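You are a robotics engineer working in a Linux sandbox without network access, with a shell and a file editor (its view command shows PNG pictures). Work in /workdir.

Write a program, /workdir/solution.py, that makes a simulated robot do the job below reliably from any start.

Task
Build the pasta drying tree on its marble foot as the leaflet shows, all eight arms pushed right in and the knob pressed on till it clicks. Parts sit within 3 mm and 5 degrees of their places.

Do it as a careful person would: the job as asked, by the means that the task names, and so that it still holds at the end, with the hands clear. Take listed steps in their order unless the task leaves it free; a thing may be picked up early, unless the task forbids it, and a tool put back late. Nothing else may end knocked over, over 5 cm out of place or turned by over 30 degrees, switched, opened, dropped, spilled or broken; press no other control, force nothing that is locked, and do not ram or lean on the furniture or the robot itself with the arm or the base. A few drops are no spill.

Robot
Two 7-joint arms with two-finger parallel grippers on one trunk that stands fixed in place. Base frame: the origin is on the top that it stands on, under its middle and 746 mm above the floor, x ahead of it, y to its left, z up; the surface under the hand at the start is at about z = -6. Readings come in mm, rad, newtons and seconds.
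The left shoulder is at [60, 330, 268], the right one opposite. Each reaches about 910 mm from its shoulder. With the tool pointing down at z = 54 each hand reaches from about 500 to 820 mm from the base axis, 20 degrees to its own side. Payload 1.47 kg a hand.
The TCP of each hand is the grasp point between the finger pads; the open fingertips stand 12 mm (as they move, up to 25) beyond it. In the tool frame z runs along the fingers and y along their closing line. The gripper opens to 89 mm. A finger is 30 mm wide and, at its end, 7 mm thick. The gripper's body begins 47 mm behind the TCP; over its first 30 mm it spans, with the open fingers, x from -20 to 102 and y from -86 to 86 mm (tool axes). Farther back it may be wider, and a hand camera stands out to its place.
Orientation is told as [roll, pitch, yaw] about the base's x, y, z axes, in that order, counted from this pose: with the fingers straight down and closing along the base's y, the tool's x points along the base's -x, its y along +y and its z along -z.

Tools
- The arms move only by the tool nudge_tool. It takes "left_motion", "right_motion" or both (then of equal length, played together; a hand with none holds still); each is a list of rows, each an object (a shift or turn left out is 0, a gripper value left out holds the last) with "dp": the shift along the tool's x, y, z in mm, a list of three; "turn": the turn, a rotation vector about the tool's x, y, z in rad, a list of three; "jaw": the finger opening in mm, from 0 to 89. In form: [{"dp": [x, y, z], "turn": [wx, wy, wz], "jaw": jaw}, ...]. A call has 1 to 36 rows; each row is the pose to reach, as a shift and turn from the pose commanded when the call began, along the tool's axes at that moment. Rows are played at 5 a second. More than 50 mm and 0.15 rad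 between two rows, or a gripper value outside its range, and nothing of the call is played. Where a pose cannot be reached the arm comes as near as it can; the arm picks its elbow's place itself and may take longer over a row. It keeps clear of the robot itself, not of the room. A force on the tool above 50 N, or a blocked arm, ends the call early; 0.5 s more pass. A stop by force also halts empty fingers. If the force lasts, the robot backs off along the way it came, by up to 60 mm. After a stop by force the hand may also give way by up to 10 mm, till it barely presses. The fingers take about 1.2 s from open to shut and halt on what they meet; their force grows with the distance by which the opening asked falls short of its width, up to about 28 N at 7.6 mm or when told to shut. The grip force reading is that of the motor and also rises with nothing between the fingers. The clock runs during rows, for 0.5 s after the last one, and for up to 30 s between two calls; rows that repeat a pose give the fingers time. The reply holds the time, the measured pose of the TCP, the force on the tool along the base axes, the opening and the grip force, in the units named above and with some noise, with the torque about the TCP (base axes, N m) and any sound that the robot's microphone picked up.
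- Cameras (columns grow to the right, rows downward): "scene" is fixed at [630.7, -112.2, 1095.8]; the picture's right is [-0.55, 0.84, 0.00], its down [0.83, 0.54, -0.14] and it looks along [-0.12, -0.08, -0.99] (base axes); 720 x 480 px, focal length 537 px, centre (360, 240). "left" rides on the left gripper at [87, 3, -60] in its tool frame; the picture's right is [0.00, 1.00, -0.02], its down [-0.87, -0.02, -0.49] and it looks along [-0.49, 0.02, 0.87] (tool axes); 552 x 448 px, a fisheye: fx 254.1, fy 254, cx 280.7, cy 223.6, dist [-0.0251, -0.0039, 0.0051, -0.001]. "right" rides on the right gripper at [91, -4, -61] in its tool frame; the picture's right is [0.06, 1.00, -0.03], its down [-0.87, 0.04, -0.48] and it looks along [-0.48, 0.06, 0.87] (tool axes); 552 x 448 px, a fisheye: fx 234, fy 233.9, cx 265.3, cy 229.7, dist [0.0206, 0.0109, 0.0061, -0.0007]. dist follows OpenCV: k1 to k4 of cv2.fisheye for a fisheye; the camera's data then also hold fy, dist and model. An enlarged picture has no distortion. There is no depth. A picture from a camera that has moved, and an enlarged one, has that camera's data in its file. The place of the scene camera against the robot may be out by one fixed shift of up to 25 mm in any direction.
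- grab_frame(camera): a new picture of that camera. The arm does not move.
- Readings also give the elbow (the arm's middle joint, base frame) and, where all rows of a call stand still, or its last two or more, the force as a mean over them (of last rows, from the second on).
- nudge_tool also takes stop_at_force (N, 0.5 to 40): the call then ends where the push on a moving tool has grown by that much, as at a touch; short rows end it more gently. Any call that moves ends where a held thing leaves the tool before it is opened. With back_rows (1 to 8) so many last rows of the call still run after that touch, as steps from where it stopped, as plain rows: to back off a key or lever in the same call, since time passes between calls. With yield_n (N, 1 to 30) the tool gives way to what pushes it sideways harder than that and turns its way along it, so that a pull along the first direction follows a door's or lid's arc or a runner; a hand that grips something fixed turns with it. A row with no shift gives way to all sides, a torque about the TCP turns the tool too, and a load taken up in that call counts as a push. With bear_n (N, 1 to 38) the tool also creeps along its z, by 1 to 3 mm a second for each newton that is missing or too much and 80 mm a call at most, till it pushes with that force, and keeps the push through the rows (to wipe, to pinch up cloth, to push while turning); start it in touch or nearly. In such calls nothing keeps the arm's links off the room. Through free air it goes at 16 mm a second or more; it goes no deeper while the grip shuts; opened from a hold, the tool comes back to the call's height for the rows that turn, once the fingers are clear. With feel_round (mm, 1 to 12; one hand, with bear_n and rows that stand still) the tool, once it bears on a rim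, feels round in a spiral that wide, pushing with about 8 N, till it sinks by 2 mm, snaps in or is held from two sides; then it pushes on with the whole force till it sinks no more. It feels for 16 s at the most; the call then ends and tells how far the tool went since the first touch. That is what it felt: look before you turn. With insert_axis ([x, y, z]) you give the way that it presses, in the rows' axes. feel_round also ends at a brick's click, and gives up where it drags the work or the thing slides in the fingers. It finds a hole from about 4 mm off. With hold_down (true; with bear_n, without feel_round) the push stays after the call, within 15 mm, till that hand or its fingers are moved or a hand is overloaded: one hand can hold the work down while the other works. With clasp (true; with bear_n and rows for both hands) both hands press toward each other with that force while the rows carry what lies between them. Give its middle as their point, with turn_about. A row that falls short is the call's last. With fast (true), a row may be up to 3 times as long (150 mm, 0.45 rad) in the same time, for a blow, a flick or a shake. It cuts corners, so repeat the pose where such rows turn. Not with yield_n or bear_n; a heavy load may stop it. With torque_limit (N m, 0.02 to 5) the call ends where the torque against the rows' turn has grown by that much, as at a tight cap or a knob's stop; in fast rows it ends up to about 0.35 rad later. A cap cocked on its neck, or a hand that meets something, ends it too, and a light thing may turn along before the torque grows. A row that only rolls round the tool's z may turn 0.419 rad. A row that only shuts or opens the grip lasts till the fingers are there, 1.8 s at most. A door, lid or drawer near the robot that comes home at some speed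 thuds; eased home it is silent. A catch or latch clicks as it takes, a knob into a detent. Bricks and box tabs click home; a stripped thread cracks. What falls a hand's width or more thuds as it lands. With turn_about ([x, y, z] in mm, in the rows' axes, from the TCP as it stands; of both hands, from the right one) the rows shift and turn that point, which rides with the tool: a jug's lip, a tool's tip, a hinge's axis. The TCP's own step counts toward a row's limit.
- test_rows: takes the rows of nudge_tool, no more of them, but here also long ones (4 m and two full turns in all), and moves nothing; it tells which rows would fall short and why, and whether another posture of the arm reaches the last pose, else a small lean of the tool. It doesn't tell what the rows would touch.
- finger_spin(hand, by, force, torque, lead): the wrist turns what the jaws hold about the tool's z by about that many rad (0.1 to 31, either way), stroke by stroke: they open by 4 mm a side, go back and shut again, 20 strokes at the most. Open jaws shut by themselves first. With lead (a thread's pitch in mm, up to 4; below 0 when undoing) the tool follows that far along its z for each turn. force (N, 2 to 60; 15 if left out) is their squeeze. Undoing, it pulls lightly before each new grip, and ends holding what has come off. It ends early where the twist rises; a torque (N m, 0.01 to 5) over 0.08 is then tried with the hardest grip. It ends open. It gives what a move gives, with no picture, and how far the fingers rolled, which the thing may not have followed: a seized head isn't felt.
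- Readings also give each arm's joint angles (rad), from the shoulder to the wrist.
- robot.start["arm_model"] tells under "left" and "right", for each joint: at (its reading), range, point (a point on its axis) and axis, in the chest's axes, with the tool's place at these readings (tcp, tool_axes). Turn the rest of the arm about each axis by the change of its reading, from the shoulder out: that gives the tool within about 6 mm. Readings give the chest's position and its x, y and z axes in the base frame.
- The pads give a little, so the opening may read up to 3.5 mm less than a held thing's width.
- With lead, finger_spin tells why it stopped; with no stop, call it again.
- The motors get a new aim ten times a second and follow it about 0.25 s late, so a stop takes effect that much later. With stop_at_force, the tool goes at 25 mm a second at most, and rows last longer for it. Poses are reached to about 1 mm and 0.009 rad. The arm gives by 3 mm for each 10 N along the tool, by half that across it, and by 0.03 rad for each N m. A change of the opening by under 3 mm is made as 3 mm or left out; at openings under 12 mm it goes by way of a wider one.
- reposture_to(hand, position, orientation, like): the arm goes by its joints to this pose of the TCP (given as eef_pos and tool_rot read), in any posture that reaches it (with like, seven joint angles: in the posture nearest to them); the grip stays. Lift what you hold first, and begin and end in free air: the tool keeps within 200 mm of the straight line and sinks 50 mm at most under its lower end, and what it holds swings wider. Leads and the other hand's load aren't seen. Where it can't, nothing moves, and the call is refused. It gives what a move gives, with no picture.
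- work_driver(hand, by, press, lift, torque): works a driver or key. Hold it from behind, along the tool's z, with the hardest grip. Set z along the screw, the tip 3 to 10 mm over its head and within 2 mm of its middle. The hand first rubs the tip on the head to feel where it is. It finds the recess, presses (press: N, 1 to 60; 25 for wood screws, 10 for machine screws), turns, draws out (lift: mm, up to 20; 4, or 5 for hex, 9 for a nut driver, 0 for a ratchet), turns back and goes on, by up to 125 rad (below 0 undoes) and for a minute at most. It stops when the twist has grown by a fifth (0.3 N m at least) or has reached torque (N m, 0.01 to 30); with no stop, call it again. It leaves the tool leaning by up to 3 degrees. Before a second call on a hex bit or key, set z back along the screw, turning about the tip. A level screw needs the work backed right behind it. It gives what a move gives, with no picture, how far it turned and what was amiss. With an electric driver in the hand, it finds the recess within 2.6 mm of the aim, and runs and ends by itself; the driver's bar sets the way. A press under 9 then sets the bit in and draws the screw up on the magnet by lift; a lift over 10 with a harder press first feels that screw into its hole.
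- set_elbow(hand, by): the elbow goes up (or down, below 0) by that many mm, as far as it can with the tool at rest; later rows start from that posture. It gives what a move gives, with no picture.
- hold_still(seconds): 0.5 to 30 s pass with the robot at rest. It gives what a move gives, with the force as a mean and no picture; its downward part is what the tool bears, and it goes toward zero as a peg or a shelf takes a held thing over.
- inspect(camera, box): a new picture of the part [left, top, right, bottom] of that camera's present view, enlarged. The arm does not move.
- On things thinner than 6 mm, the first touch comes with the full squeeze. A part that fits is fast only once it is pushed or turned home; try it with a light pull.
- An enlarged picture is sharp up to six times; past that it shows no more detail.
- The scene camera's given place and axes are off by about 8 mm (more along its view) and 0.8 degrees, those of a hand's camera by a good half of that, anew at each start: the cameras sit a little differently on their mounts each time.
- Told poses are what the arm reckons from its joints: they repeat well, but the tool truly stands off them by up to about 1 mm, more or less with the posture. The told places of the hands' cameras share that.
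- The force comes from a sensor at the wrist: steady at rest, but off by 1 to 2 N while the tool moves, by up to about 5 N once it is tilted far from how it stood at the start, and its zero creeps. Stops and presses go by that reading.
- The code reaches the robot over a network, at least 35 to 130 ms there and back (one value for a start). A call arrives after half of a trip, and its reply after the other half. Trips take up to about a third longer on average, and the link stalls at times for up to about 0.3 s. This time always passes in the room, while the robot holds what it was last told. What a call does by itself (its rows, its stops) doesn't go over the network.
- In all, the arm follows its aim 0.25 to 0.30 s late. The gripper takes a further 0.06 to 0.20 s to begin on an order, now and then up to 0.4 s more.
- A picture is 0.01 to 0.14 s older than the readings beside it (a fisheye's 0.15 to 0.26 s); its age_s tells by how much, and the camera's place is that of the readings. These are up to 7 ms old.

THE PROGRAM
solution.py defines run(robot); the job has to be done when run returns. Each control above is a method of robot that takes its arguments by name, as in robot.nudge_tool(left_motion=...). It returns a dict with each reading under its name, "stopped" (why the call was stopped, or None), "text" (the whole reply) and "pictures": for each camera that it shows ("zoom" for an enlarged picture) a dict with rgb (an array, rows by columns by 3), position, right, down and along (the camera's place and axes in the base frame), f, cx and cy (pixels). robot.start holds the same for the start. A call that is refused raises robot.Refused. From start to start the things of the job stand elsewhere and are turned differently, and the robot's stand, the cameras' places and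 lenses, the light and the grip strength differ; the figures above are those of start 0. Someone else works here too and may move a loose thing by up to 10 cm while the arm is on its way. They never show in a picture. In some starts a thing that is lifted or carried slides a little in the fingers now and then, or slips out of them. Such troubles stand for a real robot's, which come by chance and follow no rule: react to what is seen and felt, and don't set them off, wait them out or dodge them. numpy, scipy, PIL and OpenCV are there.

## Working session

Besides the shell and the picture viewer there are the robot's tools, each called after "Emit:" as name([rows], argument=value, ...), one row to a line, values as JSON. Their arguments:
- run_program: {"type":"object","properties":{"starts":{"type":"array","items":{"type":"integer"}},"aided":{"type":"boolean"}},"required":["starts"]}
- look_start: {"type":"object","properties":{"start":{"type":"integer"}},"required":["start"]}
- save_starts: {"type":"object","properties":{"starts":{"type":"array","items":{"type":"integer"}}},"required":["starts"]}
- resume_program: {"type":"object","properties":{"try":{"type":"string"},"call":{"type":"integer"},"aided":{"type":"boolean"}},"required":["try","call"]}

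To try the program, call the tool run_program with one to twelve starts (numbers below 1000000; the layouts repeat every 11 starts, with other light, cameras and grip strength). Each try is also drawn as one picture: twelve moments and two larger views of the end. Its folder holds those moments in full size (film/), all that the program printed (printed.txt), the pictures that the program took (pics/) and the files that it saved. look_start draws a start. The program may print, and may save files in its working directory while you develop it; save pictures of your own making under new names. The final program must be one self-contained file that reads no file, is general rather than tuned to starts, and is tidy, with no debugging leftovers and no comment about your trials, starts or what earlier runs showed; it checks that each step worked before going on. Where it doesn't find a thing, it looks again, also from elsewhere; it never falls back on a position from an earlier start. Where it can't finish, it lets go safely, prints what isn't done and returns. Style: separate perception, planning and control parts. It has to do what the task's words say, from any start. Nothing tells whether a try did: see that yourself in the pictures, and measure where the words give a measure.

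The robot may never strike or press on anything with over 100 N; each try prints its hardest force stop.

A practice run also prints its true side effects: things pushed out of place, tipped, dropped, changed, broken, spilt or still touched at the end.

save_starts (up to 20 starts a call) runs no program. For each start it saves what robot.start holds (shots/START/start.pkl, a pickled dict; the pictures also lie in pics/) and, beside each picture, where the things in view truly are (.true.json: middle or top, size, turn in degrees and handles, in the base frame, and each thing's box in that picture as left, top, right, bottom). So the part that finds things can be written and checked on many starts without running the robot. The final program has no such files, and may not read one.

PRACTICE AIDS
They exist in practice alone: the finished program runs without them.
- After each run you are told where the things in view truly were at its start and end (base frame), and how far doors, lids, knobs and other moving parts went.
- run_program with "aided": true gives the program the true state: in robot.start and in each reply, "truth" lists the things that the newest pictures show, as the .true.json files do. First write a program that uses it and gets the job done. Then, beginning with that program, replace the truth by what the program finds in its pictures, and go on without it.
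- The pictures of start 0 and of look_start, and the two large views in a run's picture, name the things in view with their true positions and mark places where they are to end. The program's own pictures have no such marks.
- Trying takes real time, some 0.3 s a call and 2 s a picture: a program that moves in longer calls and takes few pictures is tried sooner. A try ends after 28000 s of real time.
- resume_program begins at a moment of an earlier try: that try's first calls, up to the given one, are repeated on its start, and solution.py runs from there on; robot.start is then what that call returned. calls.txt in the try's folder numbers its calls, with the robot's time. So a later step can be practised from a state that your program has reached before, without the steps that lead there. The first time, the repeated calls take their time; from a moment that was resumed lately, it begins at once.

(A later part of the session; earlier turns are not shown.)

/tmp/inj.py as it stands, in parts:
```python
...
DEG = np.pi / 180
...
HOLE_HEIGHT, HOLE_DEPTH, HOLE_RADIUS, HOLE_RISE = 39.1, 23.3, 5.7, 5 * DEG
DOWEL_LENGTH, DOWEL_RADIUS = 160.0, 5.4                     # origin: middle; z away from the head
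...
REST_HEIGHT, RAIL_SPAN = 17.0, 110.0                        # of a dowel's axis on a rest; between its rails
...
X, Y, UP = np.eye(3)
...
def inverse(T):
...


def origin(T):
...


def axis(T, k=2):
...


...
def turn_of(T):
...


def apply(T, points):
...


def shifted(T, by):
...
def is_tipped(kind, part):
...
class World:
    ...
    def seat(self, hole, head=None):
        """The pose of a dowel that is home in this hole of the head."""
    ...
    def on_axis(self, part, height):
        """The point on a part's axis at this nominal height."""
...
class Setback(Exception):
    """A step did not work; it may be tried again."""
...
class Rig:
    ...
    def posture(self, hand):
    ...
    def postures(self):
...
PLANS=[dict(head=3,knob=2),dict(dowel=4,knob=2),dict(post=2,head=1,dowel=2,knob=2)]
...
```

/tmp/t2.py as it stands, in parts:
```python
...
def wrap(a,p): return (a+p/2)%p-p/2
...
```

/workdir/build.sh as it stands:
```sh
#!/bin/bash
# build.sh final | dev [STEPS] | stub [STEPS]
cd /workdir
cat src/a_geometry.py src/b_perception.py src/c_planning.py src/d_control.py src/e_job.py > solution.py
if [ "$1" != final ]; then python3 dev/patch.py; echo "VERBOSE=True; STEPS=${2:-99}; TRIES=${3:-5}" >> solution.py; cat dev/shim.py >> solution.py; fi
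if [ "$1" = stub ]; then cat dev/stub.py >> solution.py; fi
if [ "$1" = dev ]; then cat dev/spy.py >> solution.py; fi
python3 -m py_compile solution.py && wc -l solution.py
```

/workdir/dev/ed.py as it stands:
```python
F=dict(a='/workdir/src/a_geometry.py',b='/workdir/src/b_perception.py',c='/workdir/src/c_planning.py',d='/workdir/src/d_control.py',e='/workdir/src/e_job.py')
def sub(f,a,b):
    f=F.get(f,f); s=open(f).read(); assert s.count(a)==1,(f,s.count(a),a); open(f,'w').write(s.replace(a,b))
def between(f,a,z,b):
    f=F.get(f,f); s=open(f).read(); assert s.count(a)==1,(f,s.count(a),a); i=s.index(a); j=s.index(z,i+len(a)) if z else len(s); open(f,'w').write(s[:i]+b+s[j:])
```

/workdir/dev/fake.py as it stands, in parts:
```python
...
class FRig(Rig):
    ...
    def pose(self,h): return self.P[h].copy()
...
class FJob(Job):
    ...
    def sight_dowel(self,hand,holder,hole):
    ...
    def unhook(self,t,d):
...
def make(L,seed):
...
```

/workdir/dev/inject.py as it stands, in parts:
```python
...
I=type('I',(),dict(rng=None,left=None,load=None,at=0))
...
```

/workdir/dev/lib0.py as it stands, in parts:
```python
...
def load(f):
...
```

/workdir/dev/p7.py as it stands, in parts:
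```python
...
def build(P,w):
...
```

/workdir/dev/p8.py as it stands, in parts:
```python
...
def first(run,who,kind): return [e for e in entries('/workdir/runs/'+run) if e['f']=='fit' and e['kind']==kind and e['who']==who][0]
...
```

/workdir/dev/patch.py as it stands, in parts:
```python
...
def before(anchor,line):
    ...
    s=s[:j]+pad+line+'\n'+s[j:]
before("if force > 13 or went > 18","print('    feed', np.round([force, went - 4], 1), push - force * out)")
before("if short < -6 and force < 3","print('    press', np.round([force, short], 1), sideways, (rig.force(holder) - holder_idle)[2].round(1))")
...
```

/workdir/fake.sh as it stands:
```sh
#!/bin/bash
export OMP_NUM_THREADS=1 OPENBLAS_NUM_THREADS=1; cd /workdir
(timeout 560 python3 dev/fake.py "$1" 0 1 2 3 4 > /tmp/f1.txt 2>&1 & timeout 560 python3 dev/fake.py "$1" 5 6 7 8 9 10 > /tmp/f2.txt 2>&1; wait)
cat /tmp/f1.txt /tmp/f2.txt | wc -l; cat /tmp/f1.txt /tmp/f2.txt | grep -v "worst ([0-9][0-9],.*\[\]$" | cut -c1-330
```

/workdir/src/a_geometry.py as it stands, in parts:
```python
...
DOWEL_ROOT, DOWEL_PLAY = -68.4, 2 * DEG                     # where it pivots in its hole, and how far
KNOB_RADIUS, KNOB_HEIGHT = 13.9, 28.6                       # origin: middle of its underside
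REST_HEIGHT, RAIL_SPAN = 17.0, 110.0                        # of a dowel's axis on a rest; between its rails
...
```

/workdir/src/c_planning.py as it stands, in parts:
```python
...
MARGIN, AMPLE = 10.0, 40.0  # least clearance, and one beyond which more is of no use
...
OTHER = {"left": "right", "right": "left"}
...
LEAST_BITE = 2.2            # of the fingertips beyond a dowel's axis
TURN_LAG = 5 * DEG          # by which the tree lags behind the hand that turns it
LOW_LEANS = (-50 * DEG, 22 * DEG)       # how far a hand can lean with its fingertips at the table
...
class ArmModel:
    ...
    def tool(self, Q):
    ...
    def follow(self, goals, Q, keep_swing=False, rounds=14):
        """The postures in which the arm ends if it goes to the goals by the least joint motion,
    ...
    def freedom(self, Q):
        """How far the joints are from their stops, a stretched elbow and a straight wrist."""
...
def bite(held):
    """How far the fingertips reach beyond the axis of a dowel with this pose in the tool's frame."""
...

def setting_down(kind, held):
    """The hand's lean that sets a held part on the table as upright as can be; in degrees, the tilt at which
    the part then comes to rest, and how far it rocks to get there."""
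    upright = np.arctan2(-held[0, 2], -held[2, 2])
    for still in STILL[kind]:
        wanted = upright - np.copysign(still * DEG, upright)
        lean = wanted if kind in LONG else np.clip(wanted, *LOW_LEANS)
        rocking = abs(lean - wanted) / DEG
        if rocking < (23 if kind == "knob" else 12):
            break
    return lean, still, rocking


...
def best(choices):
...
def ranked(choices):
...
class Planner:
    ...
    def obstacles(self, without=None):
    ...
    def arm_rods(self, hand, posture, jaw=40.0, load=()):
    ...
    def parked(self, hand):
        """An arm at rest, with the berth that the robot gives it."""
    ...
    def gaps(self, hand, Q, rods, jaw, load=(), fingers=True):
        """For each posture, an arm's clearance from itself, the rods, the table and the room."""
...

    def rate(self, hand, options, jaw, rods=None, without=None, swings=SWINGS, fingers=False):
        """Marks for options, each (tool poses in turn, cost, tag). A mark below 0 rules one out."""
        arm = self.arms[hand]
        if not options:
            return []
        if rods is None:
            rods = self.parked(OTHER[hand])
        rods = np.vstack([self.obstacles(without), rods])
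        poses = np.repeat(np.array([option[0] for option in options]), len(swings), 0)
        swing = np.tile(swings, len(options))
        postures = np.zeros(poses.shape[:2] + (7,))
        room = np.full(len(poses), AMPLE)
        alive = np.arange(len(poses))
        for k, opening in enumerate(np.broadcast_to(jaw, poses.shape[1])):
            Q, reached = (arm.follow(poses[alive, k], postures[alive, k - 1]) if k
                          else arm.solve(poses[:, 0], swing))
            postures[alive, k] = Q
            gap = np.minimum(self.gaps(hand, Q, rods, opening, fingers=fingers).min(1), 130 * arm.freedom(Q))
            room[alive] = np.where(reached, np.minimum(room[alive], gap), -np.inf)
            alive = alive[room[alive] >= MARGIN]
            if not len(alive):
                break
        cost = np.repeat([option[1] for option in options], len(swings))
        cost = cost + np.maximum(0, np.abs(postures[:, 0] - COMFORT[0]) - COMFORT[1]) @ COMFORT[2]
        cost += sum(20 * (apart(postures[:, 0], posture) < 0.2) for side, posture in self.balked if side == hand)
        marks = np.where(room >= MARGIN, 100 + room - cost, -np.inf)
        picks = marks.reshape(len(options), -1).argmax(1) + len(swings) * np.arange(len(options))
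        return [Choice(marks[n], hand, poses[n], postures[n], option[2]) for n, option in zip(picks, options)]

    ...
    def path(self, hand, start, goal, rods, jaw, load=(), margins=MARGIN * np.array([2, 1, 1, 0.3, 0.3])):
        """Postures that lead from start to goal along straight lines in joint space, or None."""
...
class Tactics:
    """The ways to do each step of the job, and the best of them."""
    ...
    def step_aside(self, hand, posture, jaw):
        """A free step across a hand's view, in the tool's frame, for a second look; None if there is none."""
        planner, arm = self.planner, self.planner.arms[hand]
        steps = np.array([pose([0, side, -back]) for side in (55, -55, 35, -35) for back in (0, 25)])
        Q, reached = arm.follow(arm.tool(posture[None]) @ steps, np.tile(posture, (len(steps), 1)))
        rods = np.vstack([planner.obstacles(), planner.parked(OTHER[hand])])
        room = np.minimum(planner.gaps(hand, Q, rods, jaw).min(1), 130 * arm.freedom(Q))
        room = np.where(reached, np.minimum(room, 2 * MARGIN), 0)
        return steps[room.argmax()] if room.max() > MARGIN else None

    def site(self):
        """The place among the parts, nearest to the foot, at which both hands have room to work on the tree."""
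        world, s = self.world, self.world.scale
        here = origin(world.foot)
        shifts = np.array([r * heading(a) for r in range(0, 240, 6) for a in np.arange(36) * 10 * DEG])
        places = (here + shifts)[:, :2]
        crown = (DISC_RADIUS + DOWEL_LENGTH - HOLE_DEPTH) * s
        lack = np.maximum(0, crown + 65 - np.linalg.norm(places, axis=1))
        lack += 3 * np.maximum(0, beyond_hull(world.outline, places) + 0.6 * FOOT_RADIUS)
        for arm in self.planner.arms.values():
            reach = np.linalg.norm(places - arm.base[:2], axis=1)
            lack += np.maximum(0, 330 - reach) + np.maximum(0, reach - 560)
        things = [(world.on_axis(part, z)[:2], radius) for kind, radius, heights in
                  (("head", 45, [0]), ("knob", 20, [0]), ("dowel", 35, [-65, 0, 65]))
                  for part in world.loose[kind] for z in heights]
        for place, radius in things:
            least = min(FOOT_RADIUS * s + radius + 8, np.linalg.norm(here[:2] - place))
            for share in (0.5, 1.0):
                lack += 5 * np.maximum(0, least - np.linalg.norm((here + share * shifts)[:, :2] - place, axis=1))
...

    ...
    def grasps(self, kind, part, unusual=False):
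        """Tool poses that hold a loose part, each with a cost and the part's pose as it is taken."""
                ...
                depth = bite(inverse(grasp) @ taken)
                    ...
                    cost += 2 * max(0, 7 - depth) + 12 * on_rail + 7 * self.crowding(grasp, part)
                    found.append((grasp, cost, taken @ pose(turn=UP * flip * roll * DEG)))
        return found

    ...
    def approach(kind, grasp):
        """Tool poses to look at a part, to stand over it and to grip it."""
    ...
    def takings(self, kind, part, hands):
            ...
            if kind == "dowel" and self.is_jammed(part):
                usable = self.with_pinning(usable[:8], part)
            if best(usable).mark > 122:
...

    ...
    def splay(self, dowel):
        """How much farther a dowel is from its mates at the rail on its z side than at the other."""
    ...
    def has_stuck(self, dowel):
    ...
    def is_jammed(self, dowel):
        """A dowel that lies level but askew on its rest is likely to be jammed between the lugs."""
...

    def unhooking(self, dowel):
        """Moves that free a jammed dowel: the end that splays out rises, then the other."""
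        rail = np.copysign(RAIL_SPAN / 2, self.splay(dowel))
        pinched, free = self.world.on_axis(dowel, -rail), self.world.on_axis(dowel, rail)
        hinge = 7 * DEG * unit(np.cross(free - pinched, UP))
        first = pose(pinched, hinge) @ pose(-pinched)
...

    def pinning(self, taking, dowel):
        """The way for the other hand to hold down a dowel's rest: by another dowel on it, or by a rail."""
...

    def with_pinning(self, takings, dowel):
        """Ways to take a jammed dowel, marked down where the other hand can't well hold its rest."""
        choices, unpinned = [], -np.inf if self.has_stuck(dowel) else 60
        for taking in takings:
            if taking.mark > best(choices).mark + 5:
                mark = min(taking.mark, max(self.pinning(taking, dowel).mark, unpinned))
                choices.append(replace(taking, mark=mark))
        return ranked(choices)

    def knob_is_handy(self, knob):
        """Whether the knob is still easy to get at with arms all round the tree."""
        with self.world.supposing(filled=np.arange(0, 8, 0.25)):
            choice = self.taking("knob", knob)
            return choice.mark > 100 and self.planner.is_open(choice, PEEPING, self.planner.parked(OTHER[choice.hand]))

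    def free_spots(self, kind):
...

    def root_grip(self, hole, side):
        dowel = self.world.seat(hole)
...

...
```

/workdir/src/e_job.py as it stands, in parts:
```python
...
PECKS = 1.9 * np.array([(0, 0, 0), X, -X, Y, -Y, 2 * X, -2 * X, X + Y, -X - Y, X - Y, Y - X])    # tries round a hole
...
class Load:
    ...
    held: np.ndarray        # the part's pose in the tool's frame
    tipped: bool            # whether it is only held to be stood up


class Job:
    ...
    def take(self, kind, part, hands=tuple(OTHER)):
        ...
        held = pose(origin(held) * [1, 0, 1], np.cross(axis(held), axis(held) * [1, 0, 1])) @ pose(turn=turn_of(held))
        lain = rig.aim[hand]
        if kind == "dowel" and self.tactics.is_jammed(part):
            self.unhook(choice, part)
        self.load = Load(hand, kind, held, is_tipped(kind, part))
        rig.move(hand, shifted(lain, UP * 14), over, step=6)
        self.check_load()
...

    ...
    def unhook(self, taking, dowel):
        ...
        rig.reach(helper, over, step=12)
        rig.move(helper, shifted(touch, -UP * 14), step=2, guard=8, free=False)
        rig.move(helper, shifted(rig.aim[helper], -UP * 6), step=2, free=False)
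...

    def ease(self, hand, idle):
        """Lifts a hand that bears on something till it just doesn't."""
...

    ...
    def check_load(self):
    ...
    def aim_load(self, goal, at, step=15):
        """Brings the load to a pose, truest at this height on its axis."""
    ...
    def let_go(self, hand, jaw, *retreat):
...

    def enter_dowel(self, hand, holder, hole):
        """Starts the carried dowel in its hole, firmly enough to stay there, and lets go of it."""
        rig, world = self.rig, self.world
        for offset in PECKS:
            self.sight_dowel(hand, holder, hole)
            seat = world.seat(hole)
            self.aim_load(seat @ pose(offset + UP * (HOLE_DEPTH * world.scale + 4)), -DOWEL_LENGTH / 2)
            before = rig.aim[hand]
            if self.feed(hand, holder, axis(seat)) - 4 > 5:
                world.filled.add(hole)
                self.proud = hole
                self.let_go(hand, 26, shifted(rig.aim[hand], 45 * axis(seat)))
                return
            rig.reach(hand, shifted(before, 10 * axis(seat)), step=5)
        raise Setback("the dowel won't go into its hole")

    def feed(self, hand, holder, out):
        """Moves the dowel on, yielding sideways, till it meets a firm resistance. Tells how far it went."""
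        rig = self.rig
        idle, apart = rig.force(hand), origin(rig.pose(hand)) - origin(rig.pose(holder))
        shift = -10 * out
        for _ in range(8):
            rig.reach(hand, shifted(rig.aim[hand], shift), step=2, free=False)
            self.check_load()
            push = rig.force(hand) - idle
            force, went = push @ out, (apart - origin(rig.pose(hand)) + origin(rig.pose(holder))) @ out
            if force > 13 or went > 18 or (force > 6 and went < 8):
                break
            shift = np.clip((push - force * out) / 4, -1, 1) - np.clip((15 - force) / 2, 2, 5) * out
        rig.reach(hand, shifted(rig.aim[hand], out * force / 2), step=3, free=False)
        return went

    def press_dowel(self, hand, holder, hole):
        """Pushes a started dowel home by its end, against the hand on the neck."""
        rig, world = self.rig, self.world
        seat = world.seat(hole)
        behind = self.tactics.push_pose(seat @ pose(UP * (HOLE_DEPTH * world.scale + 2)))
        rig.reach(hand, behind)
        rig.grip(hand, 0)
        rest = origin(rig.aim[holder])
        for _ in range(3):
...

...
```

View /workdir/pics/s.png

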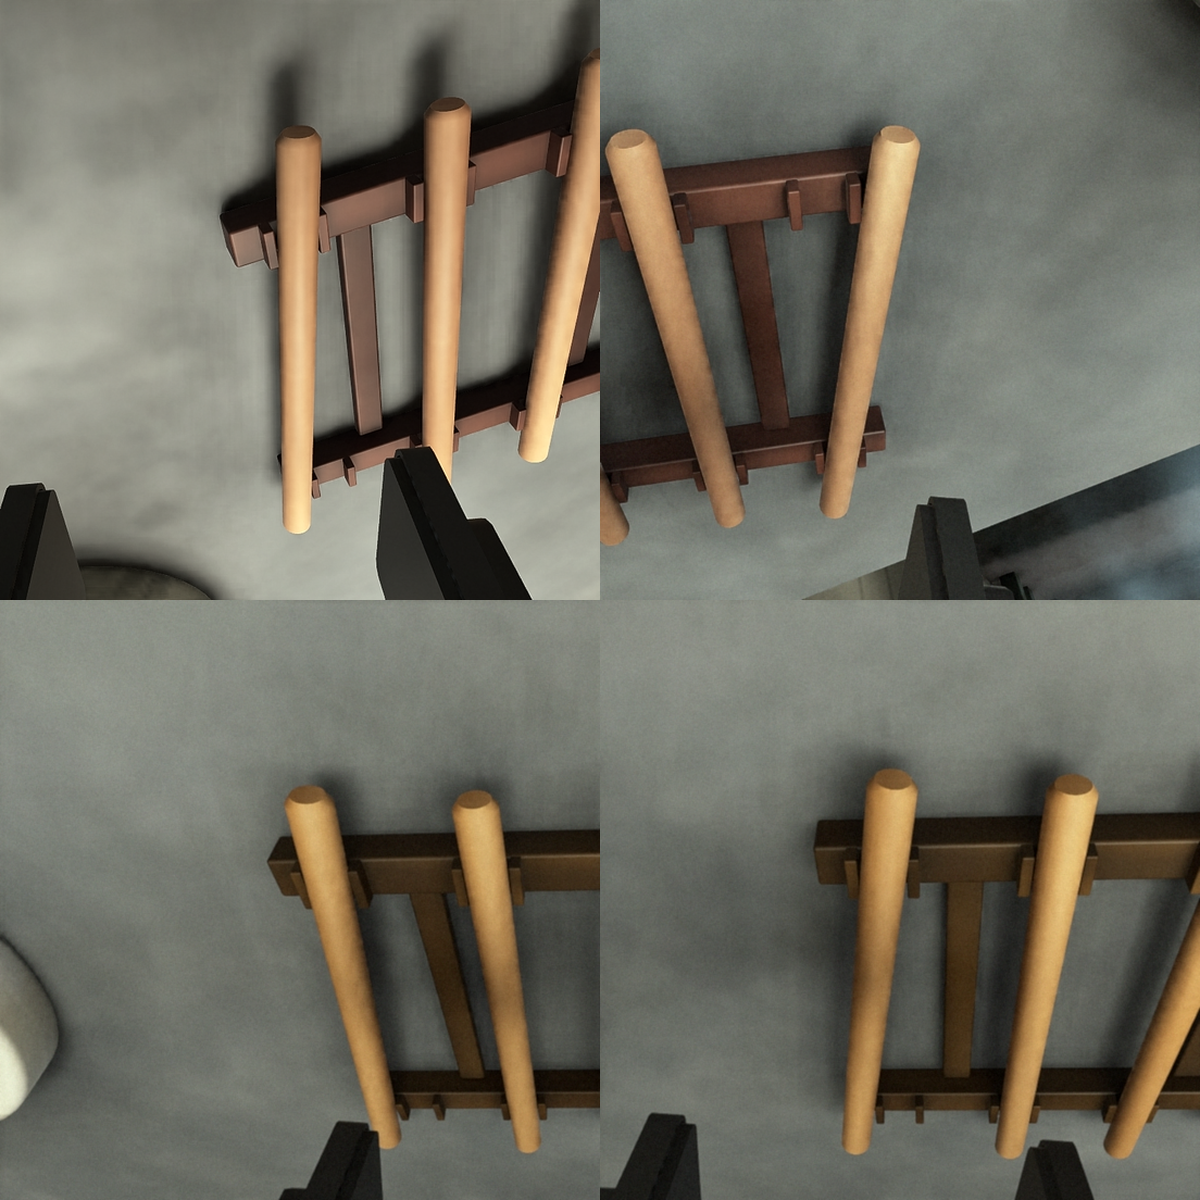

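```bash
cd /workdir && export OMP_NUM_THREADS=1 OPENBLAS_NUM_THREADS=1 && sed -n 1,200p dev/fake.py | cut -c1-220 | head -70; cat > /tmp/j.py <<'E'
exec(open('/workdir/dev/fake.py').read().split("if __name__=='__main__':\n  for")[0])
import pickle
for run,L in (('037_start43',10),('037_start34',1)):
    job=make(L,0); e=[e for e in pickle.load(open(f'runs/{run}/log.pkl','rb')) if e['f']=='state' and e['step']==6][0]
    vars(job.world).update(e['world']); T=job.tactics; w=job.world
    part=[d for d in w.loose['dowel'] if T.is_jammed(d)][0]; free=w.on_axis(part,np.copysign(55,T.splay(part))); ch=[]
    for unusual in (False,True):
        options=[(T.approach('dowel',g),c,inverse(g)@t) for g,c,t in T.grasps('dowel',part,unusual)]
        ch+=[c for h in OTHER for c in T.planner.rate(h,options,[56,18,18],without='dowel')]
    for c in ranked(ch)[:26]:
        g=c.poses[2]; t0=time.time(); p=Tactics.pinning(T,c,part)
        print(run,c.hand[0],'m%.0f roll %.0f lean %.0f dfree %.0f bite %.1f pin %.0f %.1fs'%(c.mark,np.degrees(np.arcsin(g[2,1])),np.degrees(np.arcsin(-g[2,0])),np.linalg.norm((apply(g,UP*17)-free)[:2]),bite(c.option),p.mark,time.time()-t0))
E
python3 /tmp/j.py
```

```text
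"""kinematic dry run: python3 dev/fake.py SEED LAYOUTS..."""
import pickle,time,sys,glob; sys.path.insert(0,"/workdir")
for f in sorted(glob.glob('/workdir/src/*.py')): exec(compile(open(f).read(),f,'exec'))
src=open('/workdir/dev/study.py').read().split("if __name__")[0].split('\n',2)[2]; exec(src)
LOGGED={0:'028_start0',1:'028_start1',2:'028_start2',3:'028_start3',4:'028_start4',6:'027_start6',7:'028_start7',8:'028_start8',10:'028_start10'}
class FRig(Rig):
    def __init__(self,robot):
        self.reading=dict(robot.start,stopped=None,text='heard: snap'); self.offset={h:np.zeros(3) for h in OTHER}
        self.P={h:Rig.pose(self,h) for h in OTHER}; self.aim=dict(self.P); self.hops=0; self.worst=(99,''); self.legs=[]
    def pose(self,h): return self.P[h].copy()
    def put(self,h,Q):
        J=self.job; pl=J.planner; o=OTHER[h]
        self.reading[h+'_joint angles']=Q[-1]; self.P[h]=self.aim[h]=J.arms[h].tool(Q[-1:])[0]
        g=pl.gaps(h,Q,np.vstack([MAST,pl.arm_rods(o,self.posture(o),self.opening(o))]),self.opening(h),fingers=False)[:,:2].min()
        f=sys._getframe(1)
        while f.f_code.co_name in('move','reach','travel','go','grip','move_both'): f=f.f_back
        self.worst=min(self.worst,(int(g),f.f_code.co_name))
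    def move(self,h,*goals,step=25.,jaw=None,guard=None,free=True):
        arm=self.job.arms[h]; Q=[self.posture(h)]; last=self.aim[h]
        if jaw is not None: self.reading[h+'_opening']=jaw
        for g in goals:
            c=inverse(last)@g; n=int(np.linalg.norm(origin(c))/25+np.linalg.norm(turn_of(c))/.13)+1
            for k in range(1,n+1):
                q,ok=arm.follow((last@pose(origin(c)*k/n,turn_of(c)*k/n))[None],Q[-1][None])
                if not ok[0] or np.minimum(q-arm.low,arm.high-q).min()<0: self.put(h,np.array(Q)); self.reading['stopped']='ik'; return False
                Q.append(q[0])
            last=g
        self.put(h,np.array(Q)); return True
    def twist(self,*a): pass
    def move_both(self,sh,count=3): return all([self.move(h,shifted(self.aim[h],s)) for h,s in sh.items()])
    def grip(self,h,jaw):
        f=sys._getframe(1); k=f.f_locals.get('kind') if f.f_code.co_name=='grasp' else 'dowel' if f.f_code.co_name=='turn_tree' else None
        self.reading[h+'_opening']=WIDTHS[k][0]*self.job.world.scale if k else jaw; return self.opening(h)
    def travel(self,h,arm,postures,share=1):
        self.legs.append(len(postures))
        for g in postures:
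            self.hops+=int(np.abs((g-self.posture(h))/HOP).max())+1; self.put(h,np.linspace(self.posture(h),g,30))
class FJob(Job):
    def look(self,*a): return None
    def see(self,h,k,guess,*a): return guess
    def check_hold(self): pass
    def fit_load(self,*v): return True
    def sight_dowel(self,hand,holder,hole):
        for gap in(45,14): self.rig.reach(hand,self.world.seat(hole)@pose(UP*(HOLE_DEPTH+gap))@inverse(self.load.held))
    def feed(self,h,o,out): self.rig.reach(h,shifted(self.rig.aim[h],-18*out)); return 18
    def push_end(self,h,o,seat): self.rig.reach(h,self.tactics.push_pose(seat)); return -2
    def shift_foot(self,hand,post): Job.shift_foot(self,hand,post)
    def unhook(self,t,d):
        c=self.tactics.pinning(t,d); T=c.poses[2] if c.mark>0 else np.eye(4); print('Setback: pin %s %.0f/%.0f d%.0f %d %d'%(t.hand[0],t.mark,c.mark,np.linalg.norm((apply(T,UP*24)-origin(d))[:2]),np.degrees(np.arcsin(-T[
    def survey(self,w): raise Setback('survey')
def make(L,seed):
    global Rig
    st,w,_=setup(L); R=np.random.default_rng([L,seed])
    if L in LOGGED:
        lw=[e for e in pickle.load(open(f'/workdir/runs/{LOGGED[L]}/log.pkl','rb')) if e['f']=='state' and e['step']==3][0]['world']
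        w.loose['dowel']=[pose_along([*origin(d)[:2],w.table+w.scale*(11.5 if abs(d[2,2])>.056 else 17)],unit(axis(d)*[1,1,0])+UP*(abs(d[2,2])>.056)*.11*np.sign(d[2,2])) for d in lw['loose']['dowel']]
    if seed:
        k=R.uniform(.93,1.06)/w.scale; w.scale*=k; t=R.uniform(-12,0); J=0 if seed<100 else 1
        G=pose([300,0,0]+J*R.normal(0,20,3)*[1,1,0],UP*J*R.normal(0,.08))@pose([-300,0,0])
        for p in [w.foot]+sum(w.loose.values(),[]): p[2,3]=t+(p[2,3]-w.table)*k; p[:2,3]+=R.normal(0,1,2); p[:]=G@p
        if J:
            for p in [w.foot]+w.loose['post']: p[:]=turned(p,origin(p),R.uniform(0,6.3))
        w.table=t
    S=Sight.__new__(Sight); S.world=w
    w.outline=[c[:2] for k,ps in [('foot',[w.foot]),*w.loose.items()] for p in ps for c in S.bounds(k,p,-5)]; w.seen_dowels=[d.copy() for d in w.loose['dowel']]
    keep=Rig; Rig=type('X',(),dict(__new__=lambda c,r:FRig(r),pose=keep.pose)); job=FJob(type('R',(),dict(start=st))); Rig=keep
    vars(job.world).update(vars(w)); job.rig.job=job; job.sight.fit_loose=lambda k,g,v:g.copy(); job.sight.crooked_arms=lambda v:set()
    return job
if __name__=='__main__':
  for seed in eval(sys.argv[1]):
037_start43 r m131 roll 0 lean 7 dfree 83 bite 8.7 pin -inf 0.3s
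037_start43 r m123 roll 0 lean 20 dfree 67 bite 7.6 pin -inf 0.2s
037_start43 r m122 roll 10 lean 7 dfree 83 bite 8.6 pin -inf 0.2s
037_start43 r m122 roll -10 lean 7 dfree 83 bite 8.6 pin -inf 0.2s
037_start43 l m120 roll 10 lean 7 dfree 83 bite 8.6 pin 141 0.2s
037_start43 r m119 roll 0 lean 13 dfree 82 bite 8.1 pin -inf 0.2s
037_start43 r m118 roll 0 lean 20 dfree 71 bite 7.6 pin -inf 0.2s
037_start43 r m117 roll 0 lean 5 dfree 96 bite 8.9 pin -inf 0.2s
037_start43 r m116 roll -10 lean 20 dfree 67 bite 7.4 pin -inf 0.2s
037_start43 r m116 roll 0 lean 0 dfree 106 bite 9.5 pin -inf 0.2s
037_start43 r m116 roll 10 lean 7 dfree 23 bite 8.6 pin -inf 0.2s
037_start43 r m115 roll 10 lean 13 dfree 24 bite 8.0 pin -inf 0.2s
037_start43 r m115 roll 18 lean 19 dfree 38 bite 7.4 pin -inf 0.2s
037_start43 r m114 roll -18 lean 7 dfree 83 bite 8.5 pin -inf 0.2s
037_start43 r m113 roll 18 lean 12 dfree 24 bite 8.0 pin -inf 0.2s
037_start43 r m112 roll -10 lean 13 dfree 82 bite 8.0 pin -inf 0.2s
037_start43 r m112 roll 18 lean 7 dfree 23 bite 8.6 pin -inf 0.2s
037_start43 r m112 roll 18 lean 7 dfree 83 bite 8.5 pin -inf 0.2s
037_start43 r m110 roll 0 lean 7 dfree 23 bite 8.7 pin -inf 0.2s
037_start43 r m110 roll 10 lean 20 dfree 67 bite 7.4 pin -inf 0.2s
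037_start43 r m110 roll -18 lean 19 dfree 68 bite 7.4 pin -inf 0.2s
037_start43 r m109 roll -10 lean 0 dfree 106 bite 9.4 pin -inf 0.2s
037_start43 r m109 roll 26 lean 18 dfree 38 bite 5.5 pin 115 0.2s
037_start43 l m107 roll 0 lean 7 dfree 23 bite 8.7 pin 122 0.2s
037_start43 r m107 roll 10 lean 20 dfree 38 bite 7.4 pin -inf 0.2s
037_start43 r m107 roll -26 lean 6 dfree 83 bite 6.8 pin -inf 0.2sTraceback (most recent call last):
  File "/tmp/j.py", line 6, in <module>
    part=[d for d in w.loose['dowel'] if T.is_jammed(d)][0]; free=w.on_axis(part,np.copysign(55,T.splay(part))); ch=[]
         ~~~~~~~~~~~~~~~~~~~~~~~~~~~~~~~~~~~~~~~~~~~~~~~^^^
IndexError: list index out of range
```

```bash
cd /workdir && export OMP_NUM_THREADS=1 OPENBLAS_NUM_THREADS=1 && cp -r src src_037 && python3 - <<'E'
import sys; sys.path.insert(0,'dev')
from ed import *
sub('a','''KNOB_RADIUS, KNOB_HEIGHT =''','''TIGHT_ROLL = 23 * DEG                                       # it only fits tightly so near to a quarter turn
KNOB_RADIUS, KNOB_HEIGHT =''')
# planning
sub('c','''TURN_LAG =''','''ROLL_STEP, MOST_ROLL = 6 * DEG, 33 * DEG        # of a hand round the axis of a dowel in its hole
TURN_LAG =''')
sub('c','''def setting_down(kind, held):''','''def roll_of(held):
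    """How far a hand is rolled round a dowel with this pose in the tool's frame, when it holds it in its hole."""
    return wrap(np.arctan2(-held[1, 0], held[1, 1]), np.pi)


def setting_down(kind, held):''')
sub('c','''    def rate(self, hand, options,''','''    def room(self, hand, posture, tools, rods, jaw):
        """The clearance that an arm has in each of some tool poses near its present posture."""
        arm = self.arms[hand]
        Q, reached = arm.follow(tools, np.tile(posture, (len(tools), 1)))
        return reached * np.minimum(self.gaps(hand, Q, rods, jaw).min(1), 130 * arm.freedom(Q))

    def rate(self, hand, options,''')
between('c','''        planner, arm = self.planner, self.planner.arms[hand]
        steps =''','''    def site(self):''','''        planner = self.planner
        steps = np.array([pose([0, side, -back]) for side in (55, -55, 35, -35) for back in (0, 25)])
        rods = np.vstack([planner.obstacles(), planner.parked(OTHER[hand])])
        room = planner.room(hand, posture, planner.arms[hand].tool(posture[None]) @ steps, rods, jaw)
        return steps[np.minimum(room, 2 * MARGIN).argmax()] if room.max() > MARGIN else None

''')
sub('c','''taken @ pose(turn=UP * flip * roll * DEG)))''','''taken @ pose(turn=-UP * flip * ROLL_CREEP * roll * DEG)))''')
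sub('c','''TURN_LAG =''','''ROLL_CREEP = 0.15           # share of a grip's roll by which the shutting fingers roll the dowel against it
TURN_LAG =''')
sub('c','''                usable = self.with_pinning(usable[:8], part)''','''                usable = self.with_pinning(usable, part)''')
between('c','''    def with_pinning(self''','''    def knob_is_handy''','''    def with_pinning(self, takings, dowel):
        """Ways to take a jammed dowel, marked down where the grip is rolled or far from the end that splays
        out, or where the other hand can't well hold the rest."""
        def eased(taking):
            reach = np.linalg.norm(origin(taking.poses[2]) - self.jam_points(dowel)[1])
            return replace(taking, mark=taking.mark - 0.7 * abs(roll_of(taking.option)) / DEG - 0.15 * (reach - 40))

        choices, unpinned = [], -np.inf if self.has_stuck(dowel) else 60
        for taking in ranked(map(eased, takings))[:30]:
            if taking.mark > best(choices).mark + 5:
                mark = min(taking.mark, max(self.pinning(taking, dowel).mark, unpinned))
                choices.append(replace(taking, mark=mark))
        return ranked(choices)

''')
sub('c','''    def unhooking(self, dowel):
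        """Moves that free a jammed dowel: the end that splays out rises, then the other."""
        rail = np.copysign(RAIL_SPAN / 2, self.splay(dowel))
        pinched, free = self.world.on_axis(dowel, -rail), self.world.on_axis(dowel, rail)
''','''    def jam_points(self, dowel):
        """Where a jammed dowel crosses the rails: between its lugs, and where it splays out."""
        rail = np.copysign(RAIL_SPAN / 2, self.splay(dowel))
        return self.world.on_axis(dowel, -rail), self.world.on_axis(dowel, rail)

    def unhooking(self, dowel):
        """Moves that free a jammed dowel: the end that splays out rises, then the other."""
        pinched, free = self.jam_points(dowel)
''')
sub('c','''    def root_grip(self, hole, side):''','''    def rolls(self, hand, postures, dowel, held):
        """The angles by which a hand can roll the dowel that it holds in a hole, the smallest first."""
        planner, other = self.planner, OTHER[hand]
        angles = ROLL_STEP * np.array(sorted(range(-10, 11), key=abs))
        tools = np.array([dowel @ pose(turn=UP * angle) @ inverse(held) for angle in angles])
        rods = np.vstack([planner.obstacles("tree"), planner.arm_rods(other, postures[other])])
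        room = planner.room(hand, postures[hand], tools, rods, 12)
        return angles[(room >= min(MARGIN, room[0]) - 5) & (np.abs(roll_of(held) + angles) < MOST_ROLL + ROLL_STEP)]

    def root_grip(self, hole, side):''')
# job
sub('e','''    tipped: bool            # whether it is only held to be stood up
''','''    tipped: bool            # whether it is only held to be stood up
    wrenched: bool          # whether it took force to free it, so that it may have rolled in the fingers
''')
sub('e','''        lain = rig.aim[hand]
        if kind == "dowel" and self.tactics.is_jammed(part):
            self.unhook(choice, part)
        self.load = Load(hand, kind, held, is_tipped(kind, part))
''','''        lain, jammed = rig.aim[hand], kind == "dowel" and self.tactics.is_jammed(part)
        if jammed:
            self.unhook(choice, part)
        self.load = Load(hand, kind, held, is_tipped(kind, part), jammed)
''')
between('e','''        rig.move(helper, shifted(touch, -UP * 14)''','''    def ease(self''','''        idle = {side: rig.force(side) for side in OTHER}
        rig.move(helper, shifted(touch, -UP * 14), step=2, guard=8, free=False)
        for _ in range(4):
            push = rig.force(helper) - idle[helper]
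            rig.move(helper, shifted(rig.aim[helper], np.clip((push - 26 * UP) / [5, 5, 2], -6, 6)), step=2, free=False)
        for move in [move @ rig.aim[hand] for move in self.tactics.unhooking(dowel)]:
            rig.move(hand, move, step=1.2, free=False)
        for _ in range(8):
            if 2.5 < (idle[hand] - rig.force(hand))[2] < 20:
                rig.move(hand, shifted(rig.aim[hand], UP * 2), step=1.2, free=False)
        rig.move(helper, over, clear, step=12)

''')
between('e','''    def enter_dowel(self''','''    def press_dowel(self''','''    def enter_dowel(self, hand, holder, hole):
        """Starts the carried dowel in its hole, firmly enough to stay there, and lets go of it."""
        rig, world = self.rig, self.world
        for offset in PECKS:
            self.sight_dowel(hand, holder, hole)
            mouth = world.seat(hole) @ pose(UP * HOLE_DEPTH * world.scale)
            depth = partial(self.depth, mouth, origin(rig.pose(holder)))
            self.aim_load(mouth @ pose(offset + UP * 4), -DOWEL_LENGTH / 2)
            clear = shifted(rig.aim[hand], 10 * axis(mouth))
            went, tight = self.feed(axis(mouth), depth)
            if went > 5:
                break
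            rig.reach(hand, clear, step=5)
        else:
            raise Setback("the dowel won't go into its hole")
        if self.load.wrenched or not tight:
            dowel = rig.aim[hand] @ self.load.held
            self.roll_tight(dowel @ pose(UP * origin(inverse(dowel) @ mouth)), depth)
        world.filled.add(hole)
        self.proud = hole
        self.let_go(hand, 26, shifted(rig.aim[hand], 45 * axis(mouth)))

    def depth(self, mouth, anchor):
        """How far the carried dowel is past the mouth of its hole, which moves as the holder does from its anchor."""
        rig, load = self.rig, self.load
        give = origin(rig.pose(OTHER[load.hand])) - anchor
        return (origin(mouth) + give - origin(rig.pose(load.hand) @ load.held)) @ axis(mouth)

    def feed(self, out, depth):
        """Moves the dowel on, yielding sideways, till it meets a firm resistance. Tells how deep it went, and
        whether it met any."""
        rig, hand = self.rig, self.load.hand
        idle, shift = rig.force(hand), -10 * out
        for _ in range(8):
            rig.reach(hand, shifted(rig.aim[hand], shift), step=2, free=False)
            self.check_load()
            push = rig.force(hand) - idle
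            force, went = push @ out, depth()
            if force > 13 or went > 14 or (force > 6 and went < 4):
                break
            shift = np.clip((push - force * out) / 4, -1, 1) - np.clip((15 - force) / 2, 2, 5) * out
        rig.reach(hand, shifted(rig.aim[hand], out * force / 2), step=3, free=False)
        return went, force > 4

    def roll_tight(self, mouth, depth):
        """Rolls the dowel in the mouth of its hole to where it fits tightest, and feeds it in so."""
        load = self.load
        rolls = self.tactics.rolls(load.hand, self.rig.postures(), mouth, load.held)
        slack, tightest = self.feel_fit(mouth, depth, rolls)
        now = roll_of(load.held)
        tightest = np.clip(wrap(now + tightest, np.pi / 2), -MOST_ROLL, MOST_ROLL) - now
        if np.abs(rolls - tightest).min() < ROLL_STEP:
            self.roll_load(mouth, tightest)
            if self.feed(axis(mouth), depth)[1]:
                return
        self.roll_load(mouth, slack, UP * 17)
        load.held, load.wrenched = load.held @ pose(turn=-UP * tightest), False
        raise Setback("the dowel is slack in its hole the way it is held")

    def feel_fit(self, mouth, depth, rolls):
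        """Tries the dowel lightly at one roll after another till it changes from slack to tight or back.
        Tells a roll at which it is slack, and the one at which it should be tightest."""
        tight = []
        for roll in rolls:
            self.roll_load(mouth, roll)
            start = depth()
            self.roll_load(mouth, roll, -UP * 11)
            tight.append(depth() - start < 7)
            if tight[-1] != tight[0]:
                edge, beyond = roll - np.sign(roll) * ROLL_STEP / 2, np.sign(roll) * TIGHT_ROLL
                return (0.0, edge + beyond) if tight[-1] else (roll, edge - beyond)
        return 0.0, rolls.mean() + (0 if tight[0] else np.pi / 4)

    def roll_load(self, mouth, roll, then=(0, 0, 0)):
        """Rolls the carried dowel with its tip just within the mouth of a hole, and then shifts it in its own axes."""
        rig, load = self.rig, self.load
        now = turn_of(inverse(mouth) @ rig.aim[load.hand] @ load.held)[2]
        way = [mouth @ pose(-UP * 3, UP * angle) for angle in np.linspace(now, roll, 4)]
        rig.reach(load.hand, *[dowel @ inverse(load.held) for dowel in (*way, way[-1] @ pose(then))], step=3, free=False)
        self.check_load()

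''')
sub('dev/patch.py','''before("if force > 13 or went > 18","print('    feed', np.round([force, went - 4], 1), push - force * out)")''','''before("if force > 13 or went > 14","print('    feed', np.round([force, went], 1), push - force * out)")
before("if tight[-1] != tight[0]","print('    roll', np.round([roll / DEG, start, depth()], 1), tight[-1])")
before("if np.abs(rolls - tightest).min()","print('    roll tightest', np.degrees([now, tightest, rolls.min(), rolls.max()]))")''')
sub('dev/fake.py','''    def feed(self,h,o,out): self.rig.reach(h,shifted(self.rig.aim[h],-18*out)); return 18''','''    def feed(self,out,depth): h=self.load.hand; self.rig.reach(h,shifted(self.rig.aim[h],(depth()-12)*out)); r=roll_of(self.load.held)/DEG; abs(r)>3 and print('Setback: roll %d'%r); return 12,True
    def feel_fit(self,mouth,depth,rolls):
        print('Setback: rolls %d %d'%(rolls.min()/DEG,rolls.max()/DEG)); self.roll_load(mouth,rolls.min(),-UP*11); self.roll_load(mouth,rolls.max(),-UP*11); return 0.,0.''')
E
sed -n '/    def balls/,/^def rod_gaps/p' src/c_planning.py; time ./fake.sh "[0]"
```

```text
    def balls(self, Q, jaw, load=(), fingers=True):
        """Centres (for each posture) and radii of balls that cover the arm, the hand and its load."""
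        body = origin(self.camera) - 22 * axis(self.camera)
        hand = [(-37, 0, -92, 23), (-37, 0, -110, 23), (*body, 26), (62, 0, -112, 22)]
        for side in (-1, 1):
            hand += [(0, 22 * side, -74, 33), (0, 17 * side, -105, 36), (0, 13 * side, -135, 38),
                     (0, side * (39 + 0.37 * jaw), -42 - 0.28 * jaw, 16), (0, side * (jaw / 2 + 6), -25, 17)]
        if fingers:
            hand += [(0, side * (jaw / 2 + 4), z, 16) for side in (-1, 1) for z in (-5, 12)]
        hand = np.array(hand + list(load), float)
        links = self.links(Q)
        on_arm = np.einsum("nkij,kj->nki", links[:, self.ball_links, :3], self.ball_places)
        tool = links[:, 7] @ self.tool_at
        on_hand = np.einsum("nij,kj->nki", tool[:, :3, :3], hand[:, :3]) + origin(tool)[:, None]
        return np.concatenate([on_arm, on_hand], 1), np.r_[ARM_BALLS[:, 4], hand[:, 3]]


def rod_gaps(centres, radii, rods):
11
L 1 seed 0 s0.96 hops 128 legs 5 worst (20, 'press_dowel') turns [-60, 165, 15, -30, -105, -90] t 140 ['put [ 600. -329.]x1', 'arm 1:pin l 128/133 d66 12 32x1', 'arm 1:rolls -30 36x1', 'arm 8:roll 11x1']
L 2 seed 0 s0.93 hops 126 legs 3 worst (20, 'begin') turns [45, 90, 90, 45, 90, -30] t 35 ['arm 8:roll 29x1']
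L 3 seed 0 s1.04 hops 136 legs 5 worst (11, 'locate') turns [15, 15, 30, 45, 90] t 33 ['put [340. 263.]x1']
L 7 seed 0 s0.95 hops 103 legs 5 worst (25, 'feed') turns [-45, -45] t 24 ['arm 8:roll -20x1']
L 8 seed 0 s1.00 hops 141 legs 4 worst (8, 'park') turns [15, -60, 30, -75] t 44 ['put [410. 223.]x1', 'arm 8:roll -20x1']
L 9 seed 0 s1.05 hops 119 legs 5 worst (20, 'press_dowel') turns [-30, -90, 30, 105] t 19 ['put [ 522. -236.]x1', 'arm 1:pin l 124/133 d111 12 -31x1', 'arm 1:rolls -18 36x1']
L 10 seed 0 s0.96 hops 122 legs 4 worst (19, 'feed') turns [-45, -45, -180] t 31 ['arm 1:pin l 107/123 d47 12 -31x1', 'arm 1:rolls -36 36x1']
real	4m18.491s
user	6m46.359s
sys	0m4.310s
```

Emit:
save_starts(starts=[35,40])

```text
shots/35: start.pkl, pics/000_scene.true.json, pics/000_right.true.json, pics/000_left.true.json
shots/40: start.pkl, pics/000_scene.true.json, pics/000_right.true.json, pics/000_left.true.json
```

```bash
cd /workdir && cat > inj.sh <<'E'
#!/bin/bash
# inj.sh STARTS-WITHOUT-DROPS...   (needs their shots)
cd /workdir; ./build.sh dev 99 12
python3 - "$@" >> solution.py <<'P'
import pickle,sys
print("CALM=",[list(pickle.load(open(f'shots/{n}/start.pkl','rb'))['pictures']['scene']['position']) for n in sys.argv[1:]])
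print("PLANS=[dict(head=2,dowel=2,knob=1),dict(dowel=4,knob=2),dict(post=1,head=1,dowel=3,knob=2)]")
P
sed "s/I.left=dict(PLANS\[seed%len(PLANS)\])/I.left={} if any(np.allclose(c,self.robot.start['pictures']['scene']['position'],atol=.3) for c in CALM) else dict(PLANS[seed%len(PLANS)])/" dev/inject.py >> solution.py
python3 -m py_compile solution.py; grep "^CALM" solution.py
E
chmod +x inj.sh; ./inj.sh 43 34 35 40
```

```text
2452 solution.py
CALM= [[np.float64(977.5), np.float64(-88.9), np.float64(927.0)], [np.float64(1051.1), np.float64(-237.4), np.float64(972.7)], [np.float64(669.9), np.float64(162.5), np.float64(1451.9)], [np.float64(956.7), np.float64(-197.7), np.float64(924.7)]]
```

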